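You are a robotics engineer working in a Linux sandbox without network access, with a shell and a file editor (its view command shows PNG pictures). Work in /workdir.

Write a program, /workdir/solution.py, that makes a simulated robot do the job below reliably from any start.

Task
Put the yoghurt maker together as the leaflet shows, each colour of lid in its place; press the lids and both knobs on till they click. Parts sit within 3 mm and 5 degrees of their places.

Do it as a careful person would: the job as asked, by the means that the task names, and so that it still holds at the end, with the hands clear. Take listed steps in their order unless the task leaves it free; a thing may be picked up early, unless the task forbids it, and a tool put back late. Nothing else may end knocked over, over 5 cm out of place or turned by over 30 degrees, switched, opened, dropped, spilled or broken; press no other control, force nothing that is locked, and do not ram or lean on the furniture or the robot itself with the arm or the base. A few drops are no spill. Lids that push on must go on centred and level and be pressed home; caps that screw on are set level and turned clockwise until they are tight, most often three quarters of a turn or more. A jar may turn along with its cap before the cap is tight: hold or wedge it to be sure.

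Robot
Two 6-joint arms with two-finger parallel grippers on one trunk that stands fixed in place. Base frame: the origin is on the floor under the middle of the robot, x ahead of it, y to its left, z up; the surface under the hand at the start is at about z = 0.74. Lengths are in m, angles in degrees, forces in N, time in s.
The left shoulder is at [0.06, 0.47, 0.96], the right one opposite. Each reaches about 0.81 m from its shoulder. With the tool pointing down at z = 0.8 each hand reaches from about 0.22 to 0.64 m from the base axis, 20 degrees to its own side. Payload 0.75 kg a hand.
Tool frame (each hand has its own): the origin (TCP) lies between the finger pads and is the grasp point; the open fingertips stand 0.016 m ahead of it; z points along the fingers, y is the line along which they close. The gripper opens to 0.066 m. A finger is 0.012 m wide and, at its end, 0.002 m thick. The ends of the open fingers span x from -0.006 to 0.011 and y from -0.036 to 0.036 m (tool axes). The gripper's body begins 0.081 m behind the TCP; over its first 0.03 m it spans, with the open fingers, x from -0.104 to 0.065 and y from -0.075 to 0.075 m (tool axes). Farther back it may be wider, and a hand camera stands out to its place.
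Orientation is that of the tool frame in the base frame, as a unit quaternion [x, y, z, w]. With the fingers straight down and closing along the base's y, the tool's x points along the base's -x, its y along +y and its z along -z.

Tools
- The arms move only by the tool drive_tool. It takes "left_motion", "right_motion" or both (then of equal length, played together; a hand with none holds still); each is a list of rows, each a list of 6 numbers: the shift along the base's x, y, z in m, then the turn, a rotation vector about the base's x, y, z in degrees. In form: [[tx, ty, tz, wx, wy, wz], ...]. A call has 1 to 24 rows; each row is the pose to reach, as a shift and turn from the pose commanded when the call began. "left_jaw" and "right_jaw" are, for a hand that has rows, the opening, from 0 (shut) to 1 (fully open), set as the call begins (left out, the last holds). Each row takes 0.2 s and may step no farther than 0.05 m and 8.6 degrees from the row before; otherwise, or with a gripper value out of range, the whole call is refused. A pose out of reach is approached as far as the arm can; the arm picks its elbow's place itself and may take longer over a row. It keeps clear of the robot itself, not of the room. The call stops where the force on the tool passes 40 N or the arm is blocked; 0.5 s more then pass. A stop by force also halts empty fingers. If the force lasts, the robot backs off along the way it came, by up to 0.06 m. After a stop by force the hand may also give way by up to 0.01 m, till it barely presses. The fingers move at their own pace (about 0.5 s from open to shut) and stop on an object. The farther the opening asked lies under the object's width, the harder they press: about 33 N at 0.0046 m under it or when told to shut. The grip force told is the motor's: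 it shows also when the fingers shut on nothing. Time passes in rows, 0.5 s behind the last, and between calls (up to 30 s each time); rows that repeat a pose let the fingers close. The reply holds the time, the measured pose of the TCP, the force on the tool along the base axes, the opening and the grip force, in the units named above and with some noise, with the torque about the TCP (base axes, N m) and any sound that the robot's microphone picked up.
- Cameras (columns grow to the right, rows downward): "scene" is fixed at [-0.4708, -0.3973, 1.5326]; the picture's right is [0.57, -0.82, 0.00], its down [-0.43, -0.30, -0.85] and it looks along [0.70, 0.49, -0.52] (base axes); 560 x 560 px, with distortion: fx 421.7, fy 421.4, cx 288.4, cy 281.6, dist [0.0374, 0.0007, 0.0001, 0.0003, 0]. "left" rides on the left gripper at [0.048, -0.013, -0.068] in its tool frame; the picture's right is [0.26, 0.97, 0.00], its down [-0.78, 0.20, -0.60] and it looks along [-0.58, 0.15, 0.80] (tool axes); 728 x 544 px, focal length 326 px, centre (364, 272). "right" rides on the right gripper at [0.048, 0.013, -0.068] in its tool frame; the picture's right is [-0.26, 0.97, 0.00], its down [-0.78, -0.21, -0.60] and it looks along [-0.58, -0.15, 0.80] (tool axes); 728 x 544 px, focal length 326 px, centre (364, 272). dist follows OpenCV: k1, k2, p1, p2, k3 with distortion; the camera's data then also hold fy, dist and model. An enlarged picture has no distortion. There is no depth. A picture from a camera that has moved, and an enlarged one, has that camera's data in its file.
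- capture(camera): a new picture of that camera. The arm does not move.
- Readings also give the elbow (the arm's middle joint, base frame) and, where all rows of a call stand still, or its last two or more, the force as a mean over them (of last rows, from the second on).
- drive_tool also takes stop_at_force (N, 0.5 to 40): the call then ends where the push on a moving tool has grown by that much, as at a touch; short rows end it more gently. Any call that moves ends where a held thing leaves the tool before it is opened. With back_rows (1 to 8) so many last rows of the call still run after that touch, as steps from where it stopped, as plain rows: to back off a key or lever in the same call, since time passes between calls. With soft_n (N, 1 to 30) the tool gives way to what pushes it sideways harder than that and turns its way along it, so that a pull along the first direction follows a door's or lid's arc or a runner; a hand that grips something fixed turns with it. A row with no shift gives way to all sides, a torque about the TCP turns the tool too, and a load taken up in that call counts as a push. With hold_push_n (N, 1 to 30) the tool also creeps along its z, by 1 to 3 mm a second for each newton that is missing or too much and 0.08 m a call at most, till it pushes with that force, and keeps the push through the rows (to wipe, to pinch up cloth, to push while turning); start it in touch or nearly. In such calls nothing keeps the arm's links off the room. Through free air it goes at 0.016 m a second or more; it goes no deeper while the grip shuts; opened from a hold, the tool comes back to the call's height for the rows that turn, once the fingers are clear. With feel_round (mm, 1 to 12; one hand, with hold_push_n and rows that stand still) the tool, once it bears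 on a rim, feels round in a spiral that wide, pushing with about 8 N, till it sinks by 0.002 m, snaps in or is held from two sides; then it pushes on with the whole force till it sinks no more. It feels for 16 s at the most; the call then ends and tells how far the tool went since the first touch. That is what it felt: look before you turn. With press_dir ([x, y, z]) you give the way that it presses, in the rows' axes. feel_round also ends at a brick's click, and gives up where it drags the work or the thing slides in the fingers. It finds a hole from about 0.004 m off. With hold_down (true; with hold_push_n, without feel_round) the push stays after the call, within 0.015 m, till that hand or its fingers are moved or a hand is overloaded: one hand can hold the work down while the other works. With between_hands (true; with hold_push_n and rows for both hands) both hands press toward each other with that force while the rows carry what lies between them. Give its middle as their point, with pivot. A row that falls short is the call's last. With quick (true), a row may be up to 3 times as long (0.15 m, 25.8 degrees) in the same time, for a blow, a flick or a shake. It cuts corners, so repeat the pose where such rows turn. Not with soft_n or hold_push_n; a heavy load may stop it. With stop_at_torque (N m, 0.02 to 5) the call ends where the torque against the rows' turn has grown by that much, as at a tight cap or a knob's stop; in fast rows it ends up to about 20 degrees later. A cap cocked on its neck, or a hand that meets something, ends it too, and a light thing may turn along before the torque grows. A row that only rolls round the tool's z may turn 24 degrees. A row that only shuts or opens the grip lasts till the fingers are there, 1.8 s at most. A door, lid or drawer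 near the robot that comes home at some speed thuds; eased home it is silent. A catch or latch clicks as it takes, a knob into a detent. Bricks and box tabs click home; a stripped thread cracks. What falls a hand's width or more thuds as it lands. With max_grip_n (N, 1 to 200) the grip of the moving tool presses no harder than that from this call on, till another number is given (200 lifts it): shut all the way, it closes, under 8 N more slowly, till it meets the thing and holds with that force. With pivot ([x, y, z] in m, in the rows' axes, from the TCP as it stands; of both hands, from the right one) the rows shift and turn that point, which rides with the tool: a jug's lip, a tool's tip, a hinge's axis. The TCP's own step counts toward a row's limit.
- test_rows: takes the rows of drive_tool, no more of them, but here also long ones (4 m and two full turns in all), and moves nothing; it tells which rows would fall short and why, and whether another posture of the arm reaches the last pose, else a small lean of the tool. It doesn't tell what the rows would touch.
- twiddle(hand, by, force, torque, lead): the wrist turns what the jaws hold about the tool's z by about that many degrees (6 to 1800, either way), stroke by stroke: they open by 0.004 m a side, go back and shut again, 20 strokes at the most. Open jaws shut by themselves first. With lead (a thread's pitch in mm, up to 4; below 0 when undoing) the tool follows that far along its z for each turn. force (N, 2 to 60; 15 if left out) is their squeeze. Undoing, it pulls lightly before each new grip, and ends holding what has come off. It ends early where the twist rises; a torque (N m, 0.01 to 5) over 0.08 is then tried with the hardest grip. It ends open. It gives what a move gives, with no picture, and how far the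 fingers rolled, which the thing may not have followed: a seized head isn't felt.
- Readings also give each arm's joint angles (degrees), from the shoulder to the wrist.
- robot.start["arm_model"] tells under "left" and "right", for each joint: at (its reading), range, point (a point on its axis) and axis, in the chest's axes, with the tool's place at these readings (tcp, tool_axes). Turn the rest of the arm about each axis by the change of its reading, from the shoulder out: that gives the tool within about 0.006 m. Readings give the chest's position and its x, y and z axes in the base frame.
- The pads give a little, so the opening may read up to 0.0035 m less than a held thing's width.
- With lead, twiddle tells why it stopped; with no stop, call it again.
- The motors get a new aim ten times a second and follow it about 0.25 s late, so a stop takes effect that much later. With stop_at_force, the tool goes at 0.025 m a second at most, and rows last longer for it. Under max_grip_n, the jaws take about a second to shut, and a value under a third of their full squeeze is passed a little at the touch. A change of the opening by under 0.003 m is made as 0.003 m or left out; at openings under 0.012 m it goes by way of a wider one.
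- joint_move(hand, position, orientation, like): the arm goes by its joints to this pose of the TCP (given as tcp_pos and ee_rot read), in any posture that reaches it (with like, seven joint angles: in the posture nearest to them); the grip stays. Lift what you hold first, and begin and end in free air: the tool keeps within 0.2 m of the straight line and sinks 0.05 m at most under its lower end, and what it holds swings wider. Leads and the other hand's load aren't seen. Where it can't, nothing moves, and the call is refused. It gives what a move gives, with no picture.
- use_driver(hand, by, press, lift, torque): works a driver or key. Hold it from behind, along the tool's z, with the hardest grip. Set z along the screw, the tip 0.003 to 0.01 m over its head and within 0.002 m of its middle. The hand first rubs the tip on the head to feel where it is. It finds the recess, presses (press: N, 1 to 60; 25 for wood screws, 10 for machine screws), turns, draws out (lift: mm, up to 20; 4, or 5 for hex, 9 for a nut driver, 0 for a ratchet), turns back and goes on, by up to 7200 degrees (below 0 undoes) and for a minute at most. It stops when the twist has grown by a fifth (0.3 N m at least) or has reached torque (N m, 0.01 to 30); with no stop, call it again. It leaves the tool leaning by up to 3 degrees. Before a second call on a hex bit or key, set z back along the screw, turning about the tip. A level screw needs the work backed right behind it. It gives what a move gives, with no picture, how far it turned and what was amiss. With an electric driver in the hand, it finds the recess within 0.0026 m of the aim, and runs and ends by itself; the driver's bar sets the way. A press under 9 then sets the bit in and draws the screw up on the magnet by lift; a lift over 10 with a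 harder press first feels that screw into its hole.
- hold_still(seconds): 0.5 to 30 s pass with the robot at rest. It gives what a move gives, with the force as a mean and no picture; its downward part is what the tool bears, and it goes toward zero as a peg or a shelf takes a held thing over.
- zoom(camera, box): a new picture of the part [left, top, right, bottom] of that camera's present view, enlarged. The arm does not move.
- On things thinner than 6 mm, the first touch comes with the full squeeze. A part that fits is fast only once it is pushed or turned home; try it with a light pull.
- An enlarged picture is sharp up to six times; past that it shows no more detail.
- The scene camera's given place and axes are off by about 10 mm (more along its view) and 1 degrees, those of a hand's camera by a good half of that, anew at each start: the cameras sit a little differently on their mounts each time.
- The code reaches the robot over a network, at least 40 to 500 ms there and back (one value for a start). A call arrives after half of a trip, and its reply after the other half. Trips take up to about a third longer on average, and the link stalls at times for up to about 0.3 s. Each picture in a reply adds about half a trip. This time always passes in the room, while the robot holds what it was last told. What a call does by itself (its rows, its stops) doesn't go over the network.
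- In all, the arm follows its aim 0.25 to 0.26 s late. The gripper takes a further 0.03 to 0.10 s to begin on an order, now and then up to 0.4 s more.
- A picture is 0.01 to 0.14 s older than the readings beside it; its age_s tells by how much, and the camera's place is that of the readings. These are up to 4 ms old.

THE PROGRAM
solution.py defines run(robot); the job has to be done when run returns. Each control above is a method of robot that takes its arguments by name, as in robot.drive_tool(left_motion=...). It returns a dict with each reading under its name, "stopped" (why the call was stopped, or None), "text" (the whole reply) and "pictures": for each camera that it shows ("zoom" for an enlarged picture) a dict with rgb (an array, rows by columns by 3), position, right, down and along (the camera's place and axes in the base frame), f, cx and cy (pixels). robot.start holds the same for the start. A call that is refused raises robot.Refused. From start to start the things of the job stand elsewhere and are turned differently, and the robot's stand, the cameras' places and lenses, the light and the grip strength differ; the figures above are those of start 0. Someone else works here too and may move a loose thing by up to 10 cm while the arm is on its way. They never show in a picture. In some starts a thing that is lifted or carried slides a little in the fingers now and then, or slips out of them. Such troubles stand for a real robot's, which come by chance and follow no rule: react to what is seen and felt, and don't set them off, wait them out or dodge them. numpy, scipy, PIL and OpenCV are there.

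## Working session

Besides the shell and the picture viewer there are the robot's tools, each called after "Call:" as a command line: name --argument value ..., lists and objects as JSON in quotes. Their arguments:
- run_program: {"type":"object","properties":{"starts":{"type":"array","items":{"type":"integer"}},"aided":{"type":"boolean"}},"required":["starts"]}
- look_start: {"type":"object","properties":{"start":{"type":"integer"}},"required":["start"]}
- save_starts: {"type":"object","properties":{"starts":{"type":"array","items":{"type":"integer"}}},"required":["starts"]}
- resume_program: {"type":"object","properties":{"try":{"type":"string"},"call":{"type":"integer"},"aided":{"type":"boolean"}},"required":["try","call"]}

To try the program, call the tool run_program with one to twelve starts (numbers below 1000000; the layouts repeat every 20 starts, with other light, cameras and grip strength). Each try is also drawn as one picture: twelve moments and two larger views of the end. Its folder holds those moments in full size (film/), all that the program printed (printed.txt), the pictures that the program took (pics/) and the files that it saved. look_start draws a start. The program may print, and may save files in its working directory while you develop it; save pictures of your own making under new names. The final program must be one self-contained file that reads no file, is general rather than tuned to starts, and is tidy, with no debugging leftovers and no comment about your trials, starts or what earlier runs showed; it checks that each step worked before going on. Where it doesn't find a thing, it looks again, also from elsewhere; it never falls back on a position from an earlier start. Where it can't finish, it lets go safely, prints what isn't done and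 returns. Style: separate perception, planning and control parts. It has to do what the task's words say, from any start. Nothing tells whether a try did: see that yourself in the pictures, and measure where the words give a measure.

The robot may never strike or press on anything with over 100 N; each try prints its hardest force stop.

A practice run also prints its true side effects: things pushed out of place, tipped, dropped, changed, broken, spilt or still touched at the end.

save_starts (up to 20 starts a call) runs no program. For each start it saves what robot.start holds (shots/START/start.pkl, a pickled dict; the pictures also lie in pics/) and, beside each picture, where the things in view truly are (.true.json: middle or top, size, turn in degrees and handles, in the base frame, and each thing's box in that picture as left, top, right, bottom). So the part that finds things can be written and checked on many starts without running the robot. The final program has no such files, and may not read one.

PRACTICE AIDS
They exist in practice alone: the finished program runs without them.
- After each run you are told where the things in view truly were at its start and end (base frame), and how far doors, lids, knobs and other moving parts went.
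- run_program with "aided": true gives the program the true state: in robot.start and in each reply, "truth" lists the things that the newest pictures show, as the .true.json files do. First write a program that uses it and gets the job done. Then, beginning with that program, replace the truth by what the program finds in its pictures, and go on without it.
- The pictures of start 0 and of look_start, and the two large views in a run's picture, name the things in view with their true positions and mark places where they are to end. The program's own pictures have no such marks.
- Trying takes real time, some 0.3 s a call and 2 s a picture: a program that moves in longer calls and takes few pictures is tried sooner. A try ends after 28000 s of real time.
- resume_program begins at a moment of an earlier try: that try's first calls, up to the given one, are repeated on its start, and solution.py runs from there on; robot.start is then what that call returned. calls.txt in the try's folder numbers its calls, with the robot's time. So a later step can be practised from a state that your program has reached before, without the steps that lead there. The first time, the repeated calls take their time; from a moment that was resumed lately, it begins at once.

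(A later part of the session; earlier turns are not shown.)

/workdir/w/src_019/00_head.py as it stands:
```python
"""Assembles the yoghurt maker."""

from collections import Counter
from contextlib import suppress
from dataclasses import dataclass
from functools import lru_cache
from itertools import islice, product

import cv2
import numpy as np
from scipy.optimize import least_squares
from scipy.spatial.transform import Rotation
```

```bash
cd /workdir && ls && wc -l src/*.py && ls runs | tail -30
```

```text
__pycache__
dev
exp
pics
runs
shots
solution.py
src
start0
w
    13 src/00_head.py
   111 src/10_geometry.py
    86 src/20_shapes.py
   131 src/22_parts.py
   134 src/25_model.py
   207 src/30_fit.py
   162 src/32_find.py
   201 src/33_find_parts.py
    75 src/35_calibration.py
   142 src/40_world.py
   214 src/45_plan.py
    74 src/47_righting.py
   176 src/60_arm.py
   213 src/70_survey.py
   365 src/80_job.py
  2304 total
011_start1
011_start10
011_start14
011_start3
011_start8
012_start0
013_start0
014_start0
015_start0
016_start0
017_start1
017_start10
017_start2
017_start3
017_start4
018_start1
018_start11
018_start12
018_start5
018_start6
018_start7
018_start8
018_start9
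019_start13
019_start14
019_start15
019_start16
019_start17
019_start18
019_start19
```

```bash
cd /workdir && cat src/00_head.py src/10_geometry.py src/20_shapes.py src/22_parts.py
```

```text
"""Assembles the yoghurt maker."""

from collections import Counter, deque
from contextlib import suppress
from dataclasses import dataclass
from functools import lru_cache
from itertools import islice, product

import cv2
import numpy as np
from scipy.optimize import least_squares
from scipy.spatial.transform import Rotation

# ---------------------------------------------------------------------------
# Geometry. A pose is a 4 x 4 matrix; lengths are in m, angles in radians.
# ---------------------------------------------------------------------------

MM = 1e-3
DEG = np.pi / 180
UP = np.array([0.0, 0.0, 1.0])
CIRCLE = np.array([(np.cos(angle), np.sin(angle), 0) for angle in np.arange(0, 360, 15) * DEG])


def turn(vector):
    """Rotation matrix (or matrices) of a rotation vector."""
    return Rotation.from_rotvec(vector).as_matrix()


def turn_vector(matrix):
    return Rotation.from_matrix(matrix).as_rotvec()


def pose_of(position=(0, 0, 0), rotation=None):
    pose = np.eye(4)
    pose[:3, 3] = position
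    if rotation is not None:
        pose[:3, :3] = rotation
    return pose


def inverse(pose):
    return pose_of(-pose[:3, :3].T @ pose[:3, 3], pose[:3, :3].T)


def carry(pose, points):
    """Points of the pose's frame, in the outer frame."""
    return np.asarray(points, float) @ pose[:3, :3].T + pose[:3, 3]


def shifted(pose, shift):
    moved = pose.copy()
    moved[..., :3, 3] += shift
    return moved


def twisted(pose, twist, pivot):
    """The pose turned by twist[3:] about the pivot, then shifted by twist[:3]."""
    spin = turn(twist[3:])
    return pose_of(pivot + spin @ (pose[:3, 3] - pivot) + twist[:3], spin @ pose[:3, :3])


def difference(goal, pose):
    """Shift and turn that lead from a pose to the goal; also for stacks of poses."""
    spin = goal[..., :3, :3] @ np.swapaxes(pose[..., :3, :3], -1, -2)
    return np.concatenate([(goal - pose)[..., :3, 3], turn_vector(spin)], axis=-1)


def between(start, goal, share):
    return twisted(start, share * difference(goal, start), start[:3, 3])


def standing(position, yaw=0.0):
    return pose_of(position, turn(yaw * UP))


def lying(foot, heading):
    """The pose whose z axis points along the heading and whose x axis points down."""
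    return pose_of(foot, turn(heading * UP) @ turn([0, 90 * DEG, 0]))


def unit(vectors):
    return vectors / np.maximum(np.linalg.norm(vectors, axis=-1, keepdims=True), 1e-12)


def flat(vector):
    return np.asarray(vector) * [1, 1, 0]


def length(vector):
    return float(np.linalg.norm(vector))


def level(angle):
    """Horizontal unit vector with this bearing."""
    return np.array([np.cos(angle), np.sin(angle), 0.0])


def bearing(vector):
    return float(np.arctan2(vector[1], vector[0]))


def wrapped(angle):
    return (angle + np.pi) % (2 * np.pi) - np.pi


def aligning(start, end):
    """Rotation vector of the shortest turn from one unit vector to another."""
    axis = np.cross(start, end)
    return unit(axis) * np.arctan2(length(axis), start @ end)


def tilt_of(pose):
    return length(aligning(pose[:3, 2], UP))


def is_upright(pose):
    return tilt_of(pose) < 45 * DEG


def resting(pose, foot):
    """How a part that is turned about like this rests with its foot here."""
    return standing(foot) if is_upright(pose) else lying(foot, bearing(pose[:3, 2]))


# ---------------------------------------------------------------------------
# The things of the job, as solids of revolution with their foot at z = 0.
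# ---------------------------------------------------------------------------


class Shape:
    """What a thing shows to a camera and what it hides.

    rings:  x, y, r, z, near, far: a round edge; near and far are the signs of the change in
            lightness going outward across it, on the camera's side and beyond (0: either).
    sides:  x, y, r, z0, z1: a cylinder, seen as two straight outlines.
    solids: x, y, inner r, outer r, z0, z1: a tube that hides what is behind it.
    lines:  x0, y0, z0, x1, y1, z1: a straight edge.
    """

    def __init__(self, rings=(), sides=(), solids=(), lines=(), scale=MM):
        self.rings = np.reshape(rings, (-1, 6)) * ([scale] * 4 + [1, 1])
        self.sides = np.reshape(sides, (-1, 5)) * scale
        self.solids = np.reshape(solids, (-1, 6)) * scale
        self.lines = np.reshape(lines, (-1, 6)) * scale

    def at(self, offset):
        x, y, z = offset
        return Shape(self.rings + [x, y, 0, z, 0, 0], self.sides + [x, y, 0, z, z],
                     self.solids + [x, y, 0, 0, z, z], self.lines + [x, y, z] * 2, scale=1)

    def __add__(self, other):
        return Shape(*(np.vstack([getattr(self, name), getattr(other, name)])
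                       for name in ("rings", "sides", "solids", "lines")), scale=1)

    def blank(self):
        """The same solid without edges."""
        return Shape(solids=self.solids, scale=1)

    def edge_points(self, eye, step):
        """Points on the edges, `step` radians apart as seen from the eye, with the edge's
        direction, the direction outward across it and the expected sign."""
        found = []

        def add(points, along, outward, sign):
            sight = unit(points - eye)
            swept = np.cumsum(np.r_[0.5 * step, np.linalg.norm(np.diff(sight, axis=0), axis=1)])
            keep = np.flatnonzero(np.diff(np.floor(swept / step)) > 0)
            found.append([np.broadcast_to(v, points.shape)[keep] for v in (points, along, outward)]
                         + [np.broadcast_to(sign, len(points))[keep]])

        def count(size, place):
            return int(np.clip(3 * size / (step * length(place - eye)), 8, 2000))

        for x, y, r, z, near, far in self.rings:
            centre = np.array([x, y, z])
            angle = np.linspace(0, 2 * np.pi, count(2 * np.pi * r, centre))
            outward = np.c_[np.cos(angle), np.sin(angle), 0 * angle]
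            facing = outward @ (eye - centre) > r
            add(centre + r * outward, np.cross(UP, outward), outward, np.where(facing, near, far))
        for x, y, r, z0, z1 in self.sides:
            toward = eye[:2] - [x, y]
            if length(toward) > 1.05 * r:
                heights = np.linspace(z0, z1, count(z1 - z0, np.array([x, y, z0])))
                for hand in (-1, 1):
                    outward = level(bearing(toward) + hand * np.arccos(r / length(toward)))
                    add([x, y, 0] + r * outward + np.outer(heights, UP), UP, outward, 0)
        for start, end in self.lines.reshape(-1, 2, 3):
            along = unit(end - start)
            add(np.linspace(start, end, count(length(end - start), start)), along,
                unit(np.cross(along, start - eye)), 0)
        return [np.concatenate(column) for column in zip(*found)]

    def hides(self, eye, points, margin=-0.2 * MM):
        """Which points lie behind the solids, grown by the margin."""
        ray = points - eye
        run = ray[:, 0] ** 2 + ray[:, 1] ** 2 + 1e-12
        rise = np.where(np.abs(ray[:, 2]) < 1e-9, 1e-9, ray[:, 2])
        hidden = np.zeros(len(points), bool)
        for x, y, inner, outer, z0, z1 in self.solids:
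            offset = eye[:2] - [x, y]
            slope = ray[:, :2] @ offset
            ends = np.clip((np.array([[z0 - margin], [z1 + margin]]) - eye[2]) / rise, 0, 1)
            first, last = ends.min(0), ends.max(0)
            stops = np.array([np.clip(-slope / run, first, last), first, last])
            square = run * stops ** 2 + 2 * slope * stops + offset @ offset
            hidden |= ((last > first) & (square[0] < (outer + margin) ** 2)
                       & (square.max(0) > max(inner - margin, 0) ** 2 * (inner > 0)))
        return hidden


def rings(*edges):
    return [(0, 0, r, z, 0, 0) for r, z in edges]


def turned_part(edges, drums, bore=0):
    """A round part from its visible edges (r, z) and its drums (r, z0, z1), in mm."""
    return Shape(rings(*edges), [(0, 0, *drum) for drum in drums if drum[2] - drum[1] > 5],
                 [(0, 0, bore, *drum) for drum in drums])


@dataclass(frozen=True, eq=False)
class Kind:
    """A sort of loose part."""

    name: str
    shape: Shape
    radius: float
    height: float
    rim: tuple              # r and z of the edge by which it is sought
    width: float            # between the fingers
    tips: float             # height over its foot down to which the fingertips reach
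    lead: float             # how far it goes into or over what takes it
    play: float             # how far it may sit off the middle of its seat
    clicks: bool
    colours: tuple


JAR = Kind("jar",
           turned_part([(23, 0.5), (23, 52), (20.75, 60.5), (19.7, 62), (17.75, 62)],
                       [(23, 0, 52), (20.75, 52, 60.5), (19.7, 52, 62)], bore=17.75)
           + turned_part([], [(23, 0, 4)]),
           23 * MM, 62 * MM, (18.7 * MM, 62 * MM), 46 * MM, 36 * MM, 12 * MM, 0.7 * MM, False,
           ("terracotta",))
LID = Kind("lid",
           turned_part([(24.5, 0), (24.5, 12), (23.5, 13)], [(24.5, 0, 12), (23.5, 12, 13)]),
           24.5 * MM, 13 * MM, (24.2 * MM, 12 * MM), 49 * MM, 2.5 * MM, 10 * MM, 0, True,
           ("white", "yellow", "red", "blue"))
TIMER_KNOB = Kind("timer knob",
                  turned_part([(13.9, 0), (13.9, 15.7), (12.35, 18)],
                              [(13.9, 0, 15.7), (12.35, 15.7, 18)]),
                  14 * MM, 18 * MM, (13.3 * MM, 16.5 * MM), 27.5 * MM, 4 * MM, 9 * MM, 0, True,
                  ("black",))
DOME_KNOB = Kind("dome knob",
                 turned_part([(12, 0), (16, 14), (16, 23), (13, 26)],
                             [(12, 0, 14), (16, 14, 23), (13, 23, 26)]),
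                 16 * MM, 26 * MM, (15.5 * MM, 23 * MM), 32 * MM, 11 * MM, 10 * MM, 0, True,
                 ("green",))

DOME_TOP = 59.5 * MM
STUD = turned_part([(12, 0), (4, 0), (3, 10)], [(4, 0, 9), (3, 9, 10)])
DOME = Kind("dome",
            Shape(rings((98.3, 0), (100.7, 54.5)), [(0, 0, 101, 0, 54)]) + STUD.at(DOME_TOP * UP),
            101 * MM, 69.5 * MM, (100.7 * MM, 54.5 * MM), 8 * MM, 61 * MM, 8 * MM, 2.5 * MM,
            False, ("clear",))

# Colours as a and b over L + 16 in Lab, which a brighter light leaves the same.
TINTS = {"terracotta": (0.36, 0.46), "red": (0.8, 0.55), "yellow": (0.07, 0.74),
         "blue": (0.1, -0.55), "green": (-0.3, 0.0), "white": (0.03, 0.12), "black": (0.03, 0.12)}
PRINT_STRENGTH = 0.6    # the leaflet's colours are this much paler than the parts'

# The base. Its x axis points away from the control box, so that its y points to the left.
SOCKETS = [np.array([0, 0, 30 * MM])] + [65 * MM * level(angle * DEG) + 30 * MM * UP
                                         for angle in (30, 90, 150, 210, 270, 330)]
JAR_SHOULDER = 52 * MM
SHAFT = np.array([-124, 0, 30]) * MM
DOME_SEAT = np.array([0, 0, 48]) * MM
BASE_RADIUS = 103 * MM
LIP = (94.7 * MM, 56 * MM)

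SOCKET = Shape(rings=[(0, 0, 23.7, 0, -1, -1), (0, 0, 27, 0, 1, 1), (0, 0, 23.7, 10.2, 0, 0),
                      (0, 0, 25, 12, 0, 1), (0, 0, 27, 12, -1, 0)],
               solids=[(0, 0, 23.7, 27, -1, 10.2), (0, 0, 25, 27, 10, 12)])
BOWL = Shape(rings=[(0, 0, 93.85, 56, 1, 1), (0, 0, 95.5, 56, -1, 0), (0, 0, 103, 48, 0, 0)],
             solids=[(0, 0, 93.85, 95.5, 0, 56), (0, 0, 93.85, 103, 0, 48)])
CONTROL_BOX = (Shape(rings=[(-124, -28, 3, 30, 1, 1)])
               + turned_part([(3, 8), (2, 9)], [(3, 0, 8)]).at(SHAFT))
BOX_OUTLINE = Shape(lines=[(-147, -38, 27, -147, 38, 27), (-140, 44.5, 27, -98, 44.5, 27),
                           (-140, -44.5, 27, -98, -44.5, 27)])
EMPTY_BASE = sum((SOCKET.at(socket) for socket in SOCKETS), BOWL + CONTROL_BOX)

# The leaflet: x up along its slope, y to the left, z out of its face.
LEAFLET_SIZE = (305 * MM, 420 * MM)
LEAFLET_LEAN = turn([0, -60 * DEG, 0])
PANELS = Shape(lines=[(12, y, 0, 275, y, 0) for y in (-100.5, 0, 100.5)]
               + [(5, y, 0, 305, y, 0) for y in (-210, 210)]
               + [(x, -200, 0, x, 200, 0) for x in (5, 143.6, 274.8, 305)])

# Its view from above, with the control box at the bottom: the lids in the order of SOCKETS.
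PLAN_CENTRE = np.array([78.8, -151.5, 0]) * MM
PLAN_LIDS = [PLAN_CENTRE + 0.412 * flat(socket) for socket in SOCKETS]
PLAN = sum((Shape(rings((10, 0))).at(lid) for lid in PLAN_LIDS),
           Shape(rings((42, 0))).at(PLAN_CENTRE))
LEAFLET = PANELS + PLAN

TABLE = 0.74
TRAY = 0.746


# The hand, in the tool's frame. Each section of a finger gives z, the span in x, and the span
# in y, counted outward from the plane of the pad.
FINGER = np.array([(16, -1.2, 8.6, 0, 2.2), (-25, -16.2, 16.8, 4, 20.1), (-45, -23.6, 24, 6, 25),
                   (-56, -27, 34, 7, 26), (-78, -20, 24, 7, 26)]) * MM
HAND_BODY = np.array([(-25, 25, -75, 75, -111, -78), (42, 68, -25, 25, -100, -64),
                      (-104, -40, -28, 28, -140, -98)]) * MM
PINCH = np.array([3, 0, 10]) * MM
FULL_OPENING = 66 * MM


def finger_sections(opening):
    """Corners of the fingers: by finger, section and corner."""
    return np.array([[[(x, side * (opening / 2 + y), z) for x in (x0, x1) for y in (y0, y1)]
                      for z, x0, x1, y0, y1 in FINGER] for side in (-1, 1)])


def finger_outlines(opening):
    """The edges of the fingers that a hand's camera sees against the background."""
    lines = []
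    for tip, middle, back, *_ in finger_sections(opening):
        lines += [np.r_[tip[0], tip[2]], np.r_[tip[0], back[0]], np.r_[tip[3], middle[3]]]
    return Shape(lines=lines, scale=1)


def hand_points(opening):
    """Points spread over the hand's surface."""
    sections = finger_sections(opening)
    fingers = np.linspace(sections[:, :-1], sections[:, 1:], 5, endpoint=False)
    boxes = [np.stack(np.meshgrid(np.linspace(x0, x1, 3), np.linspace(y0, y1, 5), [z0, z1]), -1)
             for x0, x1, y0, y1, z0, z1 in HAND_BODY]
    return np.vstack([points.reshape(-1, 3) for points in [fingers] + boxes])
```

```bash
cd /workdir && cat src/25_model.py src/30_fit.py src/32_find.py
```

```text
# ---------------------------------------------------------------------------
# An arm's kinematics, and how the true arm differs from its readings.
# ---------------------------------------------------------------------------

JOINTS = [0, 1, 3, 4, 5, 6]


class Chain:
    """The six joints of an arm, as the robot describes them. Works on stacks, too."""

    def __init__(self, start, side):
        model = start["arm_model"][side]
        chest = pose_of(start["chest position"], np.transpose(start["chest axes"]))
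        self.rest = np.radians(model["at"])[JOINTS]
        self.limits = np.radians(model["range"])[JOINTS]
        self.points = carry(chest, model["point"])[JOINTS]
        self.axes = unit(np.array(model["axis"])[JOINTS] @ chest[:3, :3].T)
        self.tool = pose_of(carry(chest, model["tcp"]),
                            turn(turn_vector(chest[:3, :3] @ np.transpose(model["tool_axes"]))))
        self.screws = np.zeros((6, 4, 4))
        self.screws[:, :3, :3] = np.cross(np.eye(3), self.axes[:, None])
        self.screws[:, :3, 3] = np.cross(self.points, self.axes)
        self.shoulder = self.points[1]
        self.wrist = carry(inverse(self.tool), self.points[4])

    def frames(self, joints):
        angles = (joints - self.rest)[..., None, None]
        steps = (np.eye(4) + np.sin(angles) * self.screws
                 + (1 - np.cos(angles)) * (self.screws @ self.screws))
        for k in range(1, 6):
            steps[..., k, :, :] = steps[..., k - 1, :, :] @ steps[..., k, :, :]
        return steps

    def forward(self, joints):
        return self.frames(joints)[..., 5, :, :] @ self.tool

    def effects(self, joints):
        """The tool's pose, and the twist that each joint gives it."""
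        frames = self.frames(joints)
        tool = frames[..., 5, :, :] @ self.tool
        axes = (frames[..., :3, :3] @ self.axes[..., None])[..., 0]
        points = (frames[..., :3, :3] @ self.points[..., None])[..., 0] + frames[..., :3, 3]
        return tool, np.concatenate([np.cross(axes, tool[..., None, :3, 3] - points), axes], -1)

    def solve(self, poses, joints, rounds=30):
        """Joint angles for the poses, by damped Newton steps from the given ones."""
        joints = np.broadcast_to(joints, poses.shape[:-2] + (6,))
        for _ in range(rounds):
            tool, effects = self.effects(joints)
            step = np.linalg.solve(effects @ np.swapaxes(effects, -1, -2) + 1e-5 * np.eye(6),
                                   effects @ difference(poses, tool)[..., None])[..., 0]
            largest = np.abs(step).max(-1, keepdims=True)
            joints = joints + step * 0.3 / np.maximum(largest, 0.3)
            if largest.max() < 1e-6:
                break
        return joints


class ArmModel:
    """True poses of the tool and its camera for the joint angles that the motors read."""

    # Likely sizes of the errors: joint zeros, the camera's shift and turn, the arm's shift.
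    LIKELY = np.r_[np.array([2, 1.5, 1.5, 4, 3, 3]) * DEG, np.array([4, 4, 10]) * MM,
                   [0.6 * DEG] * 3, [1 * MM] * 3]
    REACH = (0.21, 0.588)
    WRIST_BEND = 14 * DEG

    def __init__(self, start, side):
        self.chain = Chain(start, side)
        self.mount = inverse(tool_reading(start, side)) @ camera_reading(start["pictures"][side])
        self.errors = np.zeros(len(self.LIKELY))

    def lens(self):
        """The camera's pose in the tool's frame."""
        return self.mount @ pose_of(self.errors[6:9], turn(self.errors[9:12]))

    def tool(self, joints):
        return shifted(self.chain.forward(joints + self.errors[:6]), self.errors[12:])

    def camera(self, joints):
        return self.tool(joints) @ self.lens()

    def joints_for(self, poses, near):
        zeros = self.errors[:6]
        return self.chain.solve(shifted(poses, -self.errors[12:]), near + zeros) - zeros

    def levers(self, joints, point):
        """How each joint moves a point that is given in the tool's frame."""
        tool, effects = self.chain.effects(joints + self.errors[:6])
        return effects[:, :3] + np.cross(effects[:, 3:], tool[:3, :3] @ point)

    def heading_to(self, point):
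        return bearing(point - self.chain.shoulder)

    def stretch(self, poses):
        """Distance of the wrist from the shoulder."""
        wrists = poses[..., :3, :3] @ self.chain.wrist + poses[..., :3, 3]
        return np.linalg.norm(wrists - self.chain.shoulder, axis=-1)

    def posture(self, poses):
        """Joint angles for a stack of poses, sought from a posture with the wrist bent downward."""
        seeds = np.tile(np.radians([0, 20, 90, 0, 60, 0]), (len(poses), 1))
        ahead = self.heading_to(self.chain.forward(seeds[0])[:3, 3])
        seeds[:, 0] = [wrapped(self.heading_to(point) - ahead) for point in poses[:, :3, 3]]
        return self.joints_for(poses, seeds)

    def reaches(self, poses):
        """Which of a stack of poses the arm takes with ease."""
        chain, stretch = self.chain, self.stretch(poses)
        good = (stretch > self.REACH[0]) & (stretch < self.REACH[1])
        if good.any():
            joints = self.posture(poses[good])
            room = np.minimum(joints - chain.limits[:, 0], chain.limits[:, 1] - joints).min(1)
            miss = np.abs(difference(poses[good], self.tool(joints))).max(1)
            good[good] = ((miss < 1e-3) & (room > 8 * DEG) & (joints[:, 4] > self.WRIST_BEND)
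                          & (np.abs(joints[:, 3]) < 65 * DEG))
        return good


def tool_reading(reply, side):
    return pose_of(reply[f"{side}_tcp_pos"],
                   Rotation.from_quat(reply[f"{side}_ee_rot"]).as_matrix())


def camera_reading(picture):
    axes = np.column_stack([picture["right"], picture["down"], picture["along"]])
    return pose_of(picture["position"], turn(turn_vector(axes)))


def tool_rotation(heading, tilt):
    """Fingers down and closing level, tipped outward along the heading; the camera is inward."""
    return turn(heading * UP) @ turn([0, np.pi - tilt, 0])


# ---------------------------------------------------------------------------
# Perception: pictures, and fitting a shape's edges to them.
# ---------------------------------------------------------------------------


class View:
    """A picture and the pose of its camera (x right, y down, z along)."""

    def __init__(self, picture, camera):
        self.rgb = picture["rgb"]
        self.height, self.width = self.rgb.shape[:2]
        self.focal = picture["f"]
        self.centre = np.array([picture["cx"], picture["cy"]]) - 0.5
        self.camera = camera
        smooth = cv2.GaussianBlur(self.rgb.astype(np.float32) / 255, (0, 0), 0.8)
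        self.lab = cv2.cvtColor(smooth, cv2.COLOR_RGB2Lab)
        self.covered = np.zeros((self.height, self.width), bool)

    @property
    def eye(self):
        return self.camera[:3, 3]

    def project(self, points):
        local = (points - self.eye) @ self.camera[:3, :3]
        return self.centre + self.focal * local[..., :2] / np.maximum(local[..., 2:], 1e-3)

    def rays(self, pixels):
        slopes = (np.asarray(pixels, float) - self.centre) / self.focal
        local = np.concatenate([slopes, np.ones_like(slopes[..., :1])], axis=-1)
        return unit(local @ self.camera[:3, :3].T)

    def on_plane(self, pixels, height):
        rays = self.rays(pixels)
        return self.eye + rays * (height - self.eye[2]) / np.minimum(rays[..., 2:], -1e-3)

    def look_up(self, image, pixels):
        columns = np.clip(np.rint(pixels[..., 0]), 0, self.width - 1).astype(int)
        rows = np.clip(np.rint(pixels[..., 1]), 0, self.height - 1).astype(int)
        return image[rows, columns]

    def shows(self, pixels, border=5):
        inside = (pixels > border) & (pixels < [self.width - 1 - border, self.height - 1 - border])
        return inside.all(-1) & ~self.look_up(self.covered, pixels)

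    @lru_cache(maxsize=6)
    def edge_field(self, blur):
        """For each pixel: the lightness gradient and the doubled direction of the colour
        gradient, both levelled to at most one and spread over `blur` pixels."""
        if blur:
            return cv2.GaussianBlur(self.edge_field(0), (0, 0), blur)
        gx, gy = (cv2.Sobel(self.lab, cv2.CV_32F, *order) / 8 for order in ((1, 0), (0, 1)))
        xx, yy, xy = (gx * gx).sum(2), (gy * gy).sum(2), (gx * gy).sum(2)
        strength = np.sqrt(xx + yy)
        light = ~self.covered / (strength + 3 * float(np.median(strength)) + 0.3)
        colour = light / (strength + 1e-6)
        return np.dstack([gx[..., 0] * light, gy[..., 0] * light,
                          (xx - yy) * colour, 2 * xy * colour])

    def edge_profiles(self, pixels, normals, reach):
        """Offsets along the normals, and the change of colour there over two pixels."""
        offsets = np.arange(-reach - 1.5, reach + 1.51, 0.5)
        sideways = normals[:, ::-1] * [-1, 1]
        colour = 0
        for step in (-1.5, 0, 1.5):
            spots = (pixels + step * sideways)[:, None] + normals[:, None] * offsets[:, None]
            colour = colour + cv2.remap(self.lab, spots.astype(np.float32), None,
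                                        cv2.INTER_LINEAR, borderMode=cv2.BORDER_REPLICATE) / 3
        return offsets[2:-2], colour[:, 4:] - colour[:, :-4]


@dataclass
class Fit:
    """A shape's pose in a picture, and how well the picture bears it out."""

    pose: np.ndarray
    support: float          # share of the edge points in view that lie on an edge
    matched: int            # their number
    strain: float           # distance from the expected pose, in standard deviations
    spread: np.ndarray      # covariance of the shift of the shape's foot and of its turn

    def good(self, support=0.5, matched=25):
        return self.support >= support and self.matched >= matched

    def worth(self):
        """The support, lessened where it rests on few points."""
        return self.support * self.matched / (self.matched + 5)

    def refuted(self):
        """Whether much of the shape ought to be in view, and is not there."""
        return self.support < 0.25 and self.matched > 250 * self.support


def freedom(pivot, origin, shifts=(0, 0, 0), turns=(0, 0, 0), axes=np.eye(3)):
    """Twists about the origin, one standard deviation each, for shifts along the axes and
    turns about the axes through the pivot."""
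    columns = [np.r_[size * axis, 0, 0, 0] for size, axis in zip(shifts, axes.T) if size]
    columns += [size * np.r_[np.cross(axis, origin - pivot), axis]
                for size, axis in zip(turns, axes.T) if size]
    return np.array(columns).T


class EdgeFitter:
    """Finds the pose near an expected one at which a shape's edges lie on the picture's."""

    def __init__(self, view, shape, expected, twists, screens=(), spacing=5):
        self.view, self.shape, self.expected, self.screens = view, shape, expected, screens
        values, vectors = np.linalg.eigh(twists @ twists.T)
        keep = values > 1e-12
        self.twists = vectors[:, keep] * np.sqrt(values[keep])
        self.size = self.twists.shape[1]
        self.step = spacing / view.focal

    def pose(self, x):
        return twisted(self.expected, self.twists @ x, self.expected[:3, 3])

    def samples(self, x):
        """The visible edge points in the shape's frame, their pixels, normals and signs."""
        view, pose = self.view, self.pose(x)
        eye = carry(inverse(pose), view.eye)
        local, along, outward, sign = self.shape.edge_points(eye, self.step)
        points = carry(pose, local)
        pixels = view.project(points)
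        seen = view.shows(pixels) & ((points - view.eye) @ view.camera[:3, 2] > 0.02)
        seen &= ~self.shape.hides(eye, local)
        for shape, place in self.screens:
            back = inverse(place)
            seen &= ~shape.hides(carry(back, view.eye), carry(back, points), 1.2 * MM)
        tangents = unit(view.project(carry(pose, local + 1e-5 * along)) - pixels)
        normals = tangents[:, ::-1] * [-1, 1]
        out = view.project(carry(pose, local + 1e-5 * outward)) - pixels
        normals *= np.where((normals * out).sum(1) < 0, -1, 1)[:, None]
        return local[seen], pixels[seen], normals[seen], sign[seen]

    def scores(self, xs, samples, blur):
        """Mean edge evidence under the samples for each row of xs."""
        stride = max(1, len(samples[0]) // 300)
        local, _, normals, sign = (column[::stride] for column in samples)
        twists = xs @ self.twists.T
        arms = local @ self.expected[:3, :3].T
        points = arms @ turn(twists[:, 3:]).transpose(0, 2, 1)
        points += (self.expected[:3, 3] + twists[:, :3])[:, None]
        nx, ny = normals.T
        either = np.where(sign == 0, 1.0, 0.4)
        weights = np.c_[0.6 * sign * nx, 0.6 * sign * ny,
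                        either * (nx * nx - ny * ny), either * 2 * nx * ny]
        field = self.view.look_up(self.view.edge_field(blur), self.view.project(points))
        return np.einsum("knc,nc->k", field, weights.astype(np.float32)) / len(local)

    def search(self, rng, draws):
        """Cross-entropy search from the prior, on ever sharper edge fields."""
        mean, scatter = np.zeros(self.size), np.eye(self.size) * 1.3 ** 2
        for count, blur in zip([4] + [1] * 7, (4, 4, 2.5, 2.5, 1.5, 1.5, 1, 1)):
            samples = self.samples(mean)
            if len(samples[0]) < 6:
                break
            xs = rng.multivariate_normal(mean, scatter, count * draws)
            worth = self.scores(xs, samples, blur) * (1 - 0.006 * (xs ** 2).sum(1))
            best = xs[np.argsort(-worth)[:max(8, draws // 20)]]
            mean = best[:len(best) // 2].mean(0)
            scatter = 0.7 * np.atleast_2d(np.cov(best.T)) + 0.3 * scatter * 0.5
        return mean

    def matches(self, samples, reach):
        """For each sample: the offset of the nearest strong edge, and whether there is one."""
        _, pixels, normals, sign = samples
        offsets, change = self.view.edge_profiles(pixels, normals, reach)
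        strength = np.linalg.norm(change, axis=2) * (change[..., 0] * sign[:, None] >= 0)
        middle = strength[:, 1:-1]
        peak = (middle >= strength[:, :-2]) & (middle > strength[:, 2:]) & (middle > 1.5)
        worth = peak * np.sqrt(middle) * np.exp(-(offsets[1:-1] / reach) ** 2)
        rows, best = np.arange(len(pixels)), worth.argmax(1) + 1
        before, top, after = (strength[rows, best + k] for k in (-1, 0, 1))
        exact = 0.25 * (before - after) / np.minimum(before - 2 * top + after, -1e-6)
        return offsets[best] + np.clip(exact, -0.5, 0.5), worth.max(1) > 0

    def refine(self, x, reaches=(4, 3, 2, 2)):
        """Robust Gauss-Newton steps onto the nearest edges."""
        view, information = self.view, np.eye(self.size)
        for reach in reaches:
            samples = self.samples(x)
            local, pixels, normals, _ = samples
            if len(local) < 6:
                return Fit(self.expected, 0.0, 0, 0.0, self.twists @ self.twists.T)
            offsets, found = self.matches(samples, reach)
            targets = pixels + normals * offsets[:, None]

            def misses(at):
                return ((view.project(carry(self.pose(at), local)) - targets) * normals).sum(1)

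            miss = misses(x)
            slopes = np.array([misses(x + 1e-3 * e) - miss for e in np.eye(self.size)]).T * 1e3
            for _ in range(3):
                weights = found / (1 + (3 * miss / reach) ** 2) ** 2
                information = (slopes.T * weights) @ slopes + np.eye(self.size)
                x = x - np.linalg.solve(information, (slopes.T * weights) @ miss + x)
                miss = misses(x)
        on_edge = found & (np.abs(miss) < 0.9)
        spread = self.twists @ np.linalg.inv(information) @ self.twists.T
        return Fit(self.pose(x), float(on_edge.mean()), int(on_edge.sum()), length(x), spread)

    def fit(self, tries=2, draws=250):
        rng = np.random.default_rng(0)
        starts = [np.zeros(self.size)] + [self.search(rng, draws) for _ in range(tries)]
        fits = [self.refine(x) for x in starts]
        return max(fits, key=lambda fit: fit.matched * fit.support * (1 - 0.006 * fit.strain ** 2))


# ---------------------------------------------------------------------------
# Perception: finding things anywhere in a picture.
# ---------------------------------------------------------------------------


def finger_mask(view, tool, opening, margin):
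    """The pixels that the fingers cover, with a margin in pixels."""
    mask = np.zeros((view.height, view.width), np.uint8)
    for sections in finger_sections(opening):
        for piece in zip(sections[:-1], sections[1:]):
            corners = carry(tool, np.vstack(piece))
            points = np.linspace(corners[:, None], corners[None], 9).reshape(-1, 3)
            points = points[(points - view.eye) @ view.camera[:3, 2] > 2 * MM]
            if len(points):
                cv2.fillConvexPoly(mask, cv2.convexHull(view.project(points).astype(np.int32)), 1)
    return cv2.dilate(mask, np.ones((2 * margin + 1,) * 2, np.uint8)) > 0


def find_fingers(picture, lens):
    """The camera's pose in the tool's frame, and the fit of the open fingers that gives it."""
    view = View(picture, lens)
    twists = freedom(view.eye, np.zeros(3), ArmModel.LIKELY[6:9], ArmModel.LIKELY[9:12],
                     lens[:3, :3])
    fit = EdgeFitter(view, finger_outlines(FULL_OPENING), np.eye(4), twists).fit(6, 600)
    return inverse(fit.pose) @ lens, fit


class Overhead:
    """A picture spread out on a level plane, with rows along x and columns along y."""

    CELL = 1.5 * MM
    GRID = np.stack(np.meshgrid(np.arange(0.14, 0.92, CELL), np.arange(-0.68, 0.68, CELL),
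                                indexing="ij"), axis=-1).astype(np.float32)

    def __init__(self, view, height):
        points = np.dstack([self.GRID, np.full(self.GRID.shape[:2], height, np.float32)])
        pixels = view.project(points).astype(np.float32)
        steep = unit(view.eye - points)[..., 2] > 0.35
        self.seen = view.shows(pixels) & steep
        self.lab = cv2.remap(view.lab, pixels, None, cv2.INTER_LINEAR)

    def edges(self):
        """Doubled direction of the colour gradient, levelled to at most one; and what is seen."""
        gx, gy = (cv2.Sobel(self.lab, cv2.CV_32F, *order) / 8 for order in ((0, 1), (1, 0)))
        xx, yy, xy = (gx * gx).sum(2), (gy * gy).sum(2), (gx * gy).sum(2)
        strength = np.sqrt(xx + yy)
        weight = self.seen / ((strength + 1e-6) * (strength + 1.5))
        return np.array([(xx - yy) * weight, 2 * xy * weight, self.seen])

    def likeness(self, colour):
        """From 0 to 1, how much each cell has this colour."""
        apart = np.linalg.norm(tint_of(self.lab) - TINTS[colour], axis=2)
        return self.seen * np.exp(-(apart / 0.15) ** 2)


def tint_of(lab):
    return lab[..., 1:] / (lab[..., :1] + 16)


def cell_offsets(reach):
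    """The x and y of the cells within this reach of a middle one."""
    cells = int(reach / Overhead.CELL) + 1
    return np.mgrid[-cells:cells + 1, -cells:cells + 1] * Overhead.CELL


def gather(image, kernel):
    return cv2.filter2D(image.astype(np.float32), -1, kernel, borderType=cv2.BORDER_CONSTANT)


def outline_worth(edges, band, normals):
    """For each cell, the evidence for edges with these normals in the band about it; `edges` is
    the sum of Overhead.edges over the pictures."""
    along, across, seen = edges
    band = band / band.sum()
    return ((gather(along, band * np.cos(2 * normals)) + gather(across, band * np.sin(2 * normals)))
            / (gather(seen, band) + 0.5))


def peak_cells(worth, apart, count):
    window = np.ones((int(apart / Overhead.CELL) | 1,) * 2, np.uint8)
    cells = np.argwhere((worth == cv2.dilate(worth, window)) & (worth > 0.05))
    return map(tuple, cells[np.argsort(-worth[tuple(cells.T)])[:count]])


def ring_centres(views, rim, floor, count, width=1.2 * MM):
    """The feet of the things that best show this rim, (r, z), standing on the floor."""
    radius, height = rim
    dx, dy = cell_offsets(radius + 2 * width)
    worth = outline_worth(sum(Overhead(view, floor + height).edges() for view in views),
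                          np.exp(-0.5 * ((np.hypot(dx, dy) - radius) / width) ** 2),
                          np.arctan2(dy, dx))
    return [np.r_[Overhead.GRID[cell], floor]
            for cell in peak_cells(worth, min(radius, 0.03), count)]


def bar_middles(views, kind, floor, count):
    """Middles and headings of the bars that are most like a part of this kind on its side."""
    height, edges, likeness = floor + kind.radius, 0, 0
    for plane in (Overhead(view, height) for view in views):
        edges, likeness = edges + plane.edges(), likeness + plane.likeness(kind.colours[0])
    dx, dy = cell_offsets(kind.height)
    headings, worths = np.arange(0, 180, 15) * DEG, []
    for heading in headings:
        along, across = np.abs(np.tensordot(turn(-heading * UP)[:2, :2], [dx, dy], 1))
        beside = along < 0.45 * kind.height
        sides = beside * np.exp(-0.5 * ((across - 1.08 * kind.radius) / (2.5 * MM)) ** 2)
        body = beside * (across < kind.radius) / (beside * (across < kind.radius)).sum()
        colour = gather(likeness, body) / (gather(edges[2], body) + 0.5)
        worths.append(outline_worth(edges, sides, heading + 90 * DEG) * colour * 3)
    return [(np.r_[Overhead.GRID[cell], height], headings[np.argmax([w[cell] for w in worths])])
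            for cell in peak_cells(np.max(worths, axis=0), 2 * kind.radius, count)]


def find_base(view, shape, shake):
    """Fit of the base wherever it stands; `shake` is how far the camera may be off: (m, rad)."""
    fits = []
    for foot in ring_centres([view], LIP, TABLE, 2, width=2 * MM + shake[0] / 2):
        twists = np.hstack([freedom(foot, foot, [shake[0] + 3 * MM] * 2 + [shake[0]],
                                    [shake[1], shake[1], 7 * DEG])])
        for yaw in (0, -20 * DEG, 20 * DEG):
            fits.append(EdgeFitter(view, shape, standing(foot, yaw), twists).fit(2, 500))
            if fits[-1].good(0.65, 300):
                return fits[-1]
    return max(fits, key=lambda fit: fit.support * fit.matched, default=None)


def fit_base(view, shape, expected, screens=()):
    """Fit of the base within a few millimetres of where it is expected."""
    foot = expected[:3, 3]
    twists = np.hstack([freedom(foot, foot, [2 * MM, 2 * MM, 0.7 * MM], [0, 0, 1.5 * DEG]),
                        freedom(view.eye, foot, turns=[0.1 * DEG] * 3)])
    return EdgeFitter(view, shape, expected, twists, screens).fit(2)


def on_table(pose):
    return standing(np.r_[pose[:2, 3], TABLE], bearing(pose[:3, 0]))


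def shows_box(view, base):
    """Whether the picture shows the control box where this pose of the base has it."""
    twists = freedom(base[:3, 3], base[:3, 3], [1 * MM] * 3)
    shape = BOX_OUTLINE + CONTROL_BOX + BOWL.blank()
    return EdgeFitter(view, shape, base, twists, spacing=3).fit(1).good(0.55, 40)


def find_leaflet(views, behind):
    """The leaflet's pose, sought on a grid about the point `behind` and then fitted."""
    expected = pose_of(behind, LEAFLET_LEAN)
    twists = freedom(behind, behind, [0.05, 0.08, 0], [0, 0, 7 * DEG])
    fitters = [EdgeFitter(view, LEAFLET, expected, twists, spacing=12) for view in views]
    samples = [fitter.samples(np.zeros(3)) for fitter in fitters]
    steps = np.stack(np.meshgrid(np.arange(-2, 2.01, 0.1), np.arange(-2, 2.01, 0.1),
                                 np.arange(-2, 2.01, 0.4)), axis=-1).reshape(-1, 3)
    xs = np.linalg.lstsq(fitters[0].twists, twists @ steps.T, rcond=None)[0].T
    worth = sum(len(seen[0]) * fitter.scores(xs, seen, 2.5)
                for fitter, seen in zip(fitters, samples) if len(seen[0]))
    best = fitters[0].pose(xs[np.argmax(worth)])
    twists = freedom(best[:3, 3], best[:3, 3], [4 * MM, 4 * MM, 1 * MM], [0, 0, 1.5 * DEG])
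    return max((EdgeFitter(view, LEAFLET, best, twists).fit(1) for view in views),
               key=lambda fit: fit.matched)
```

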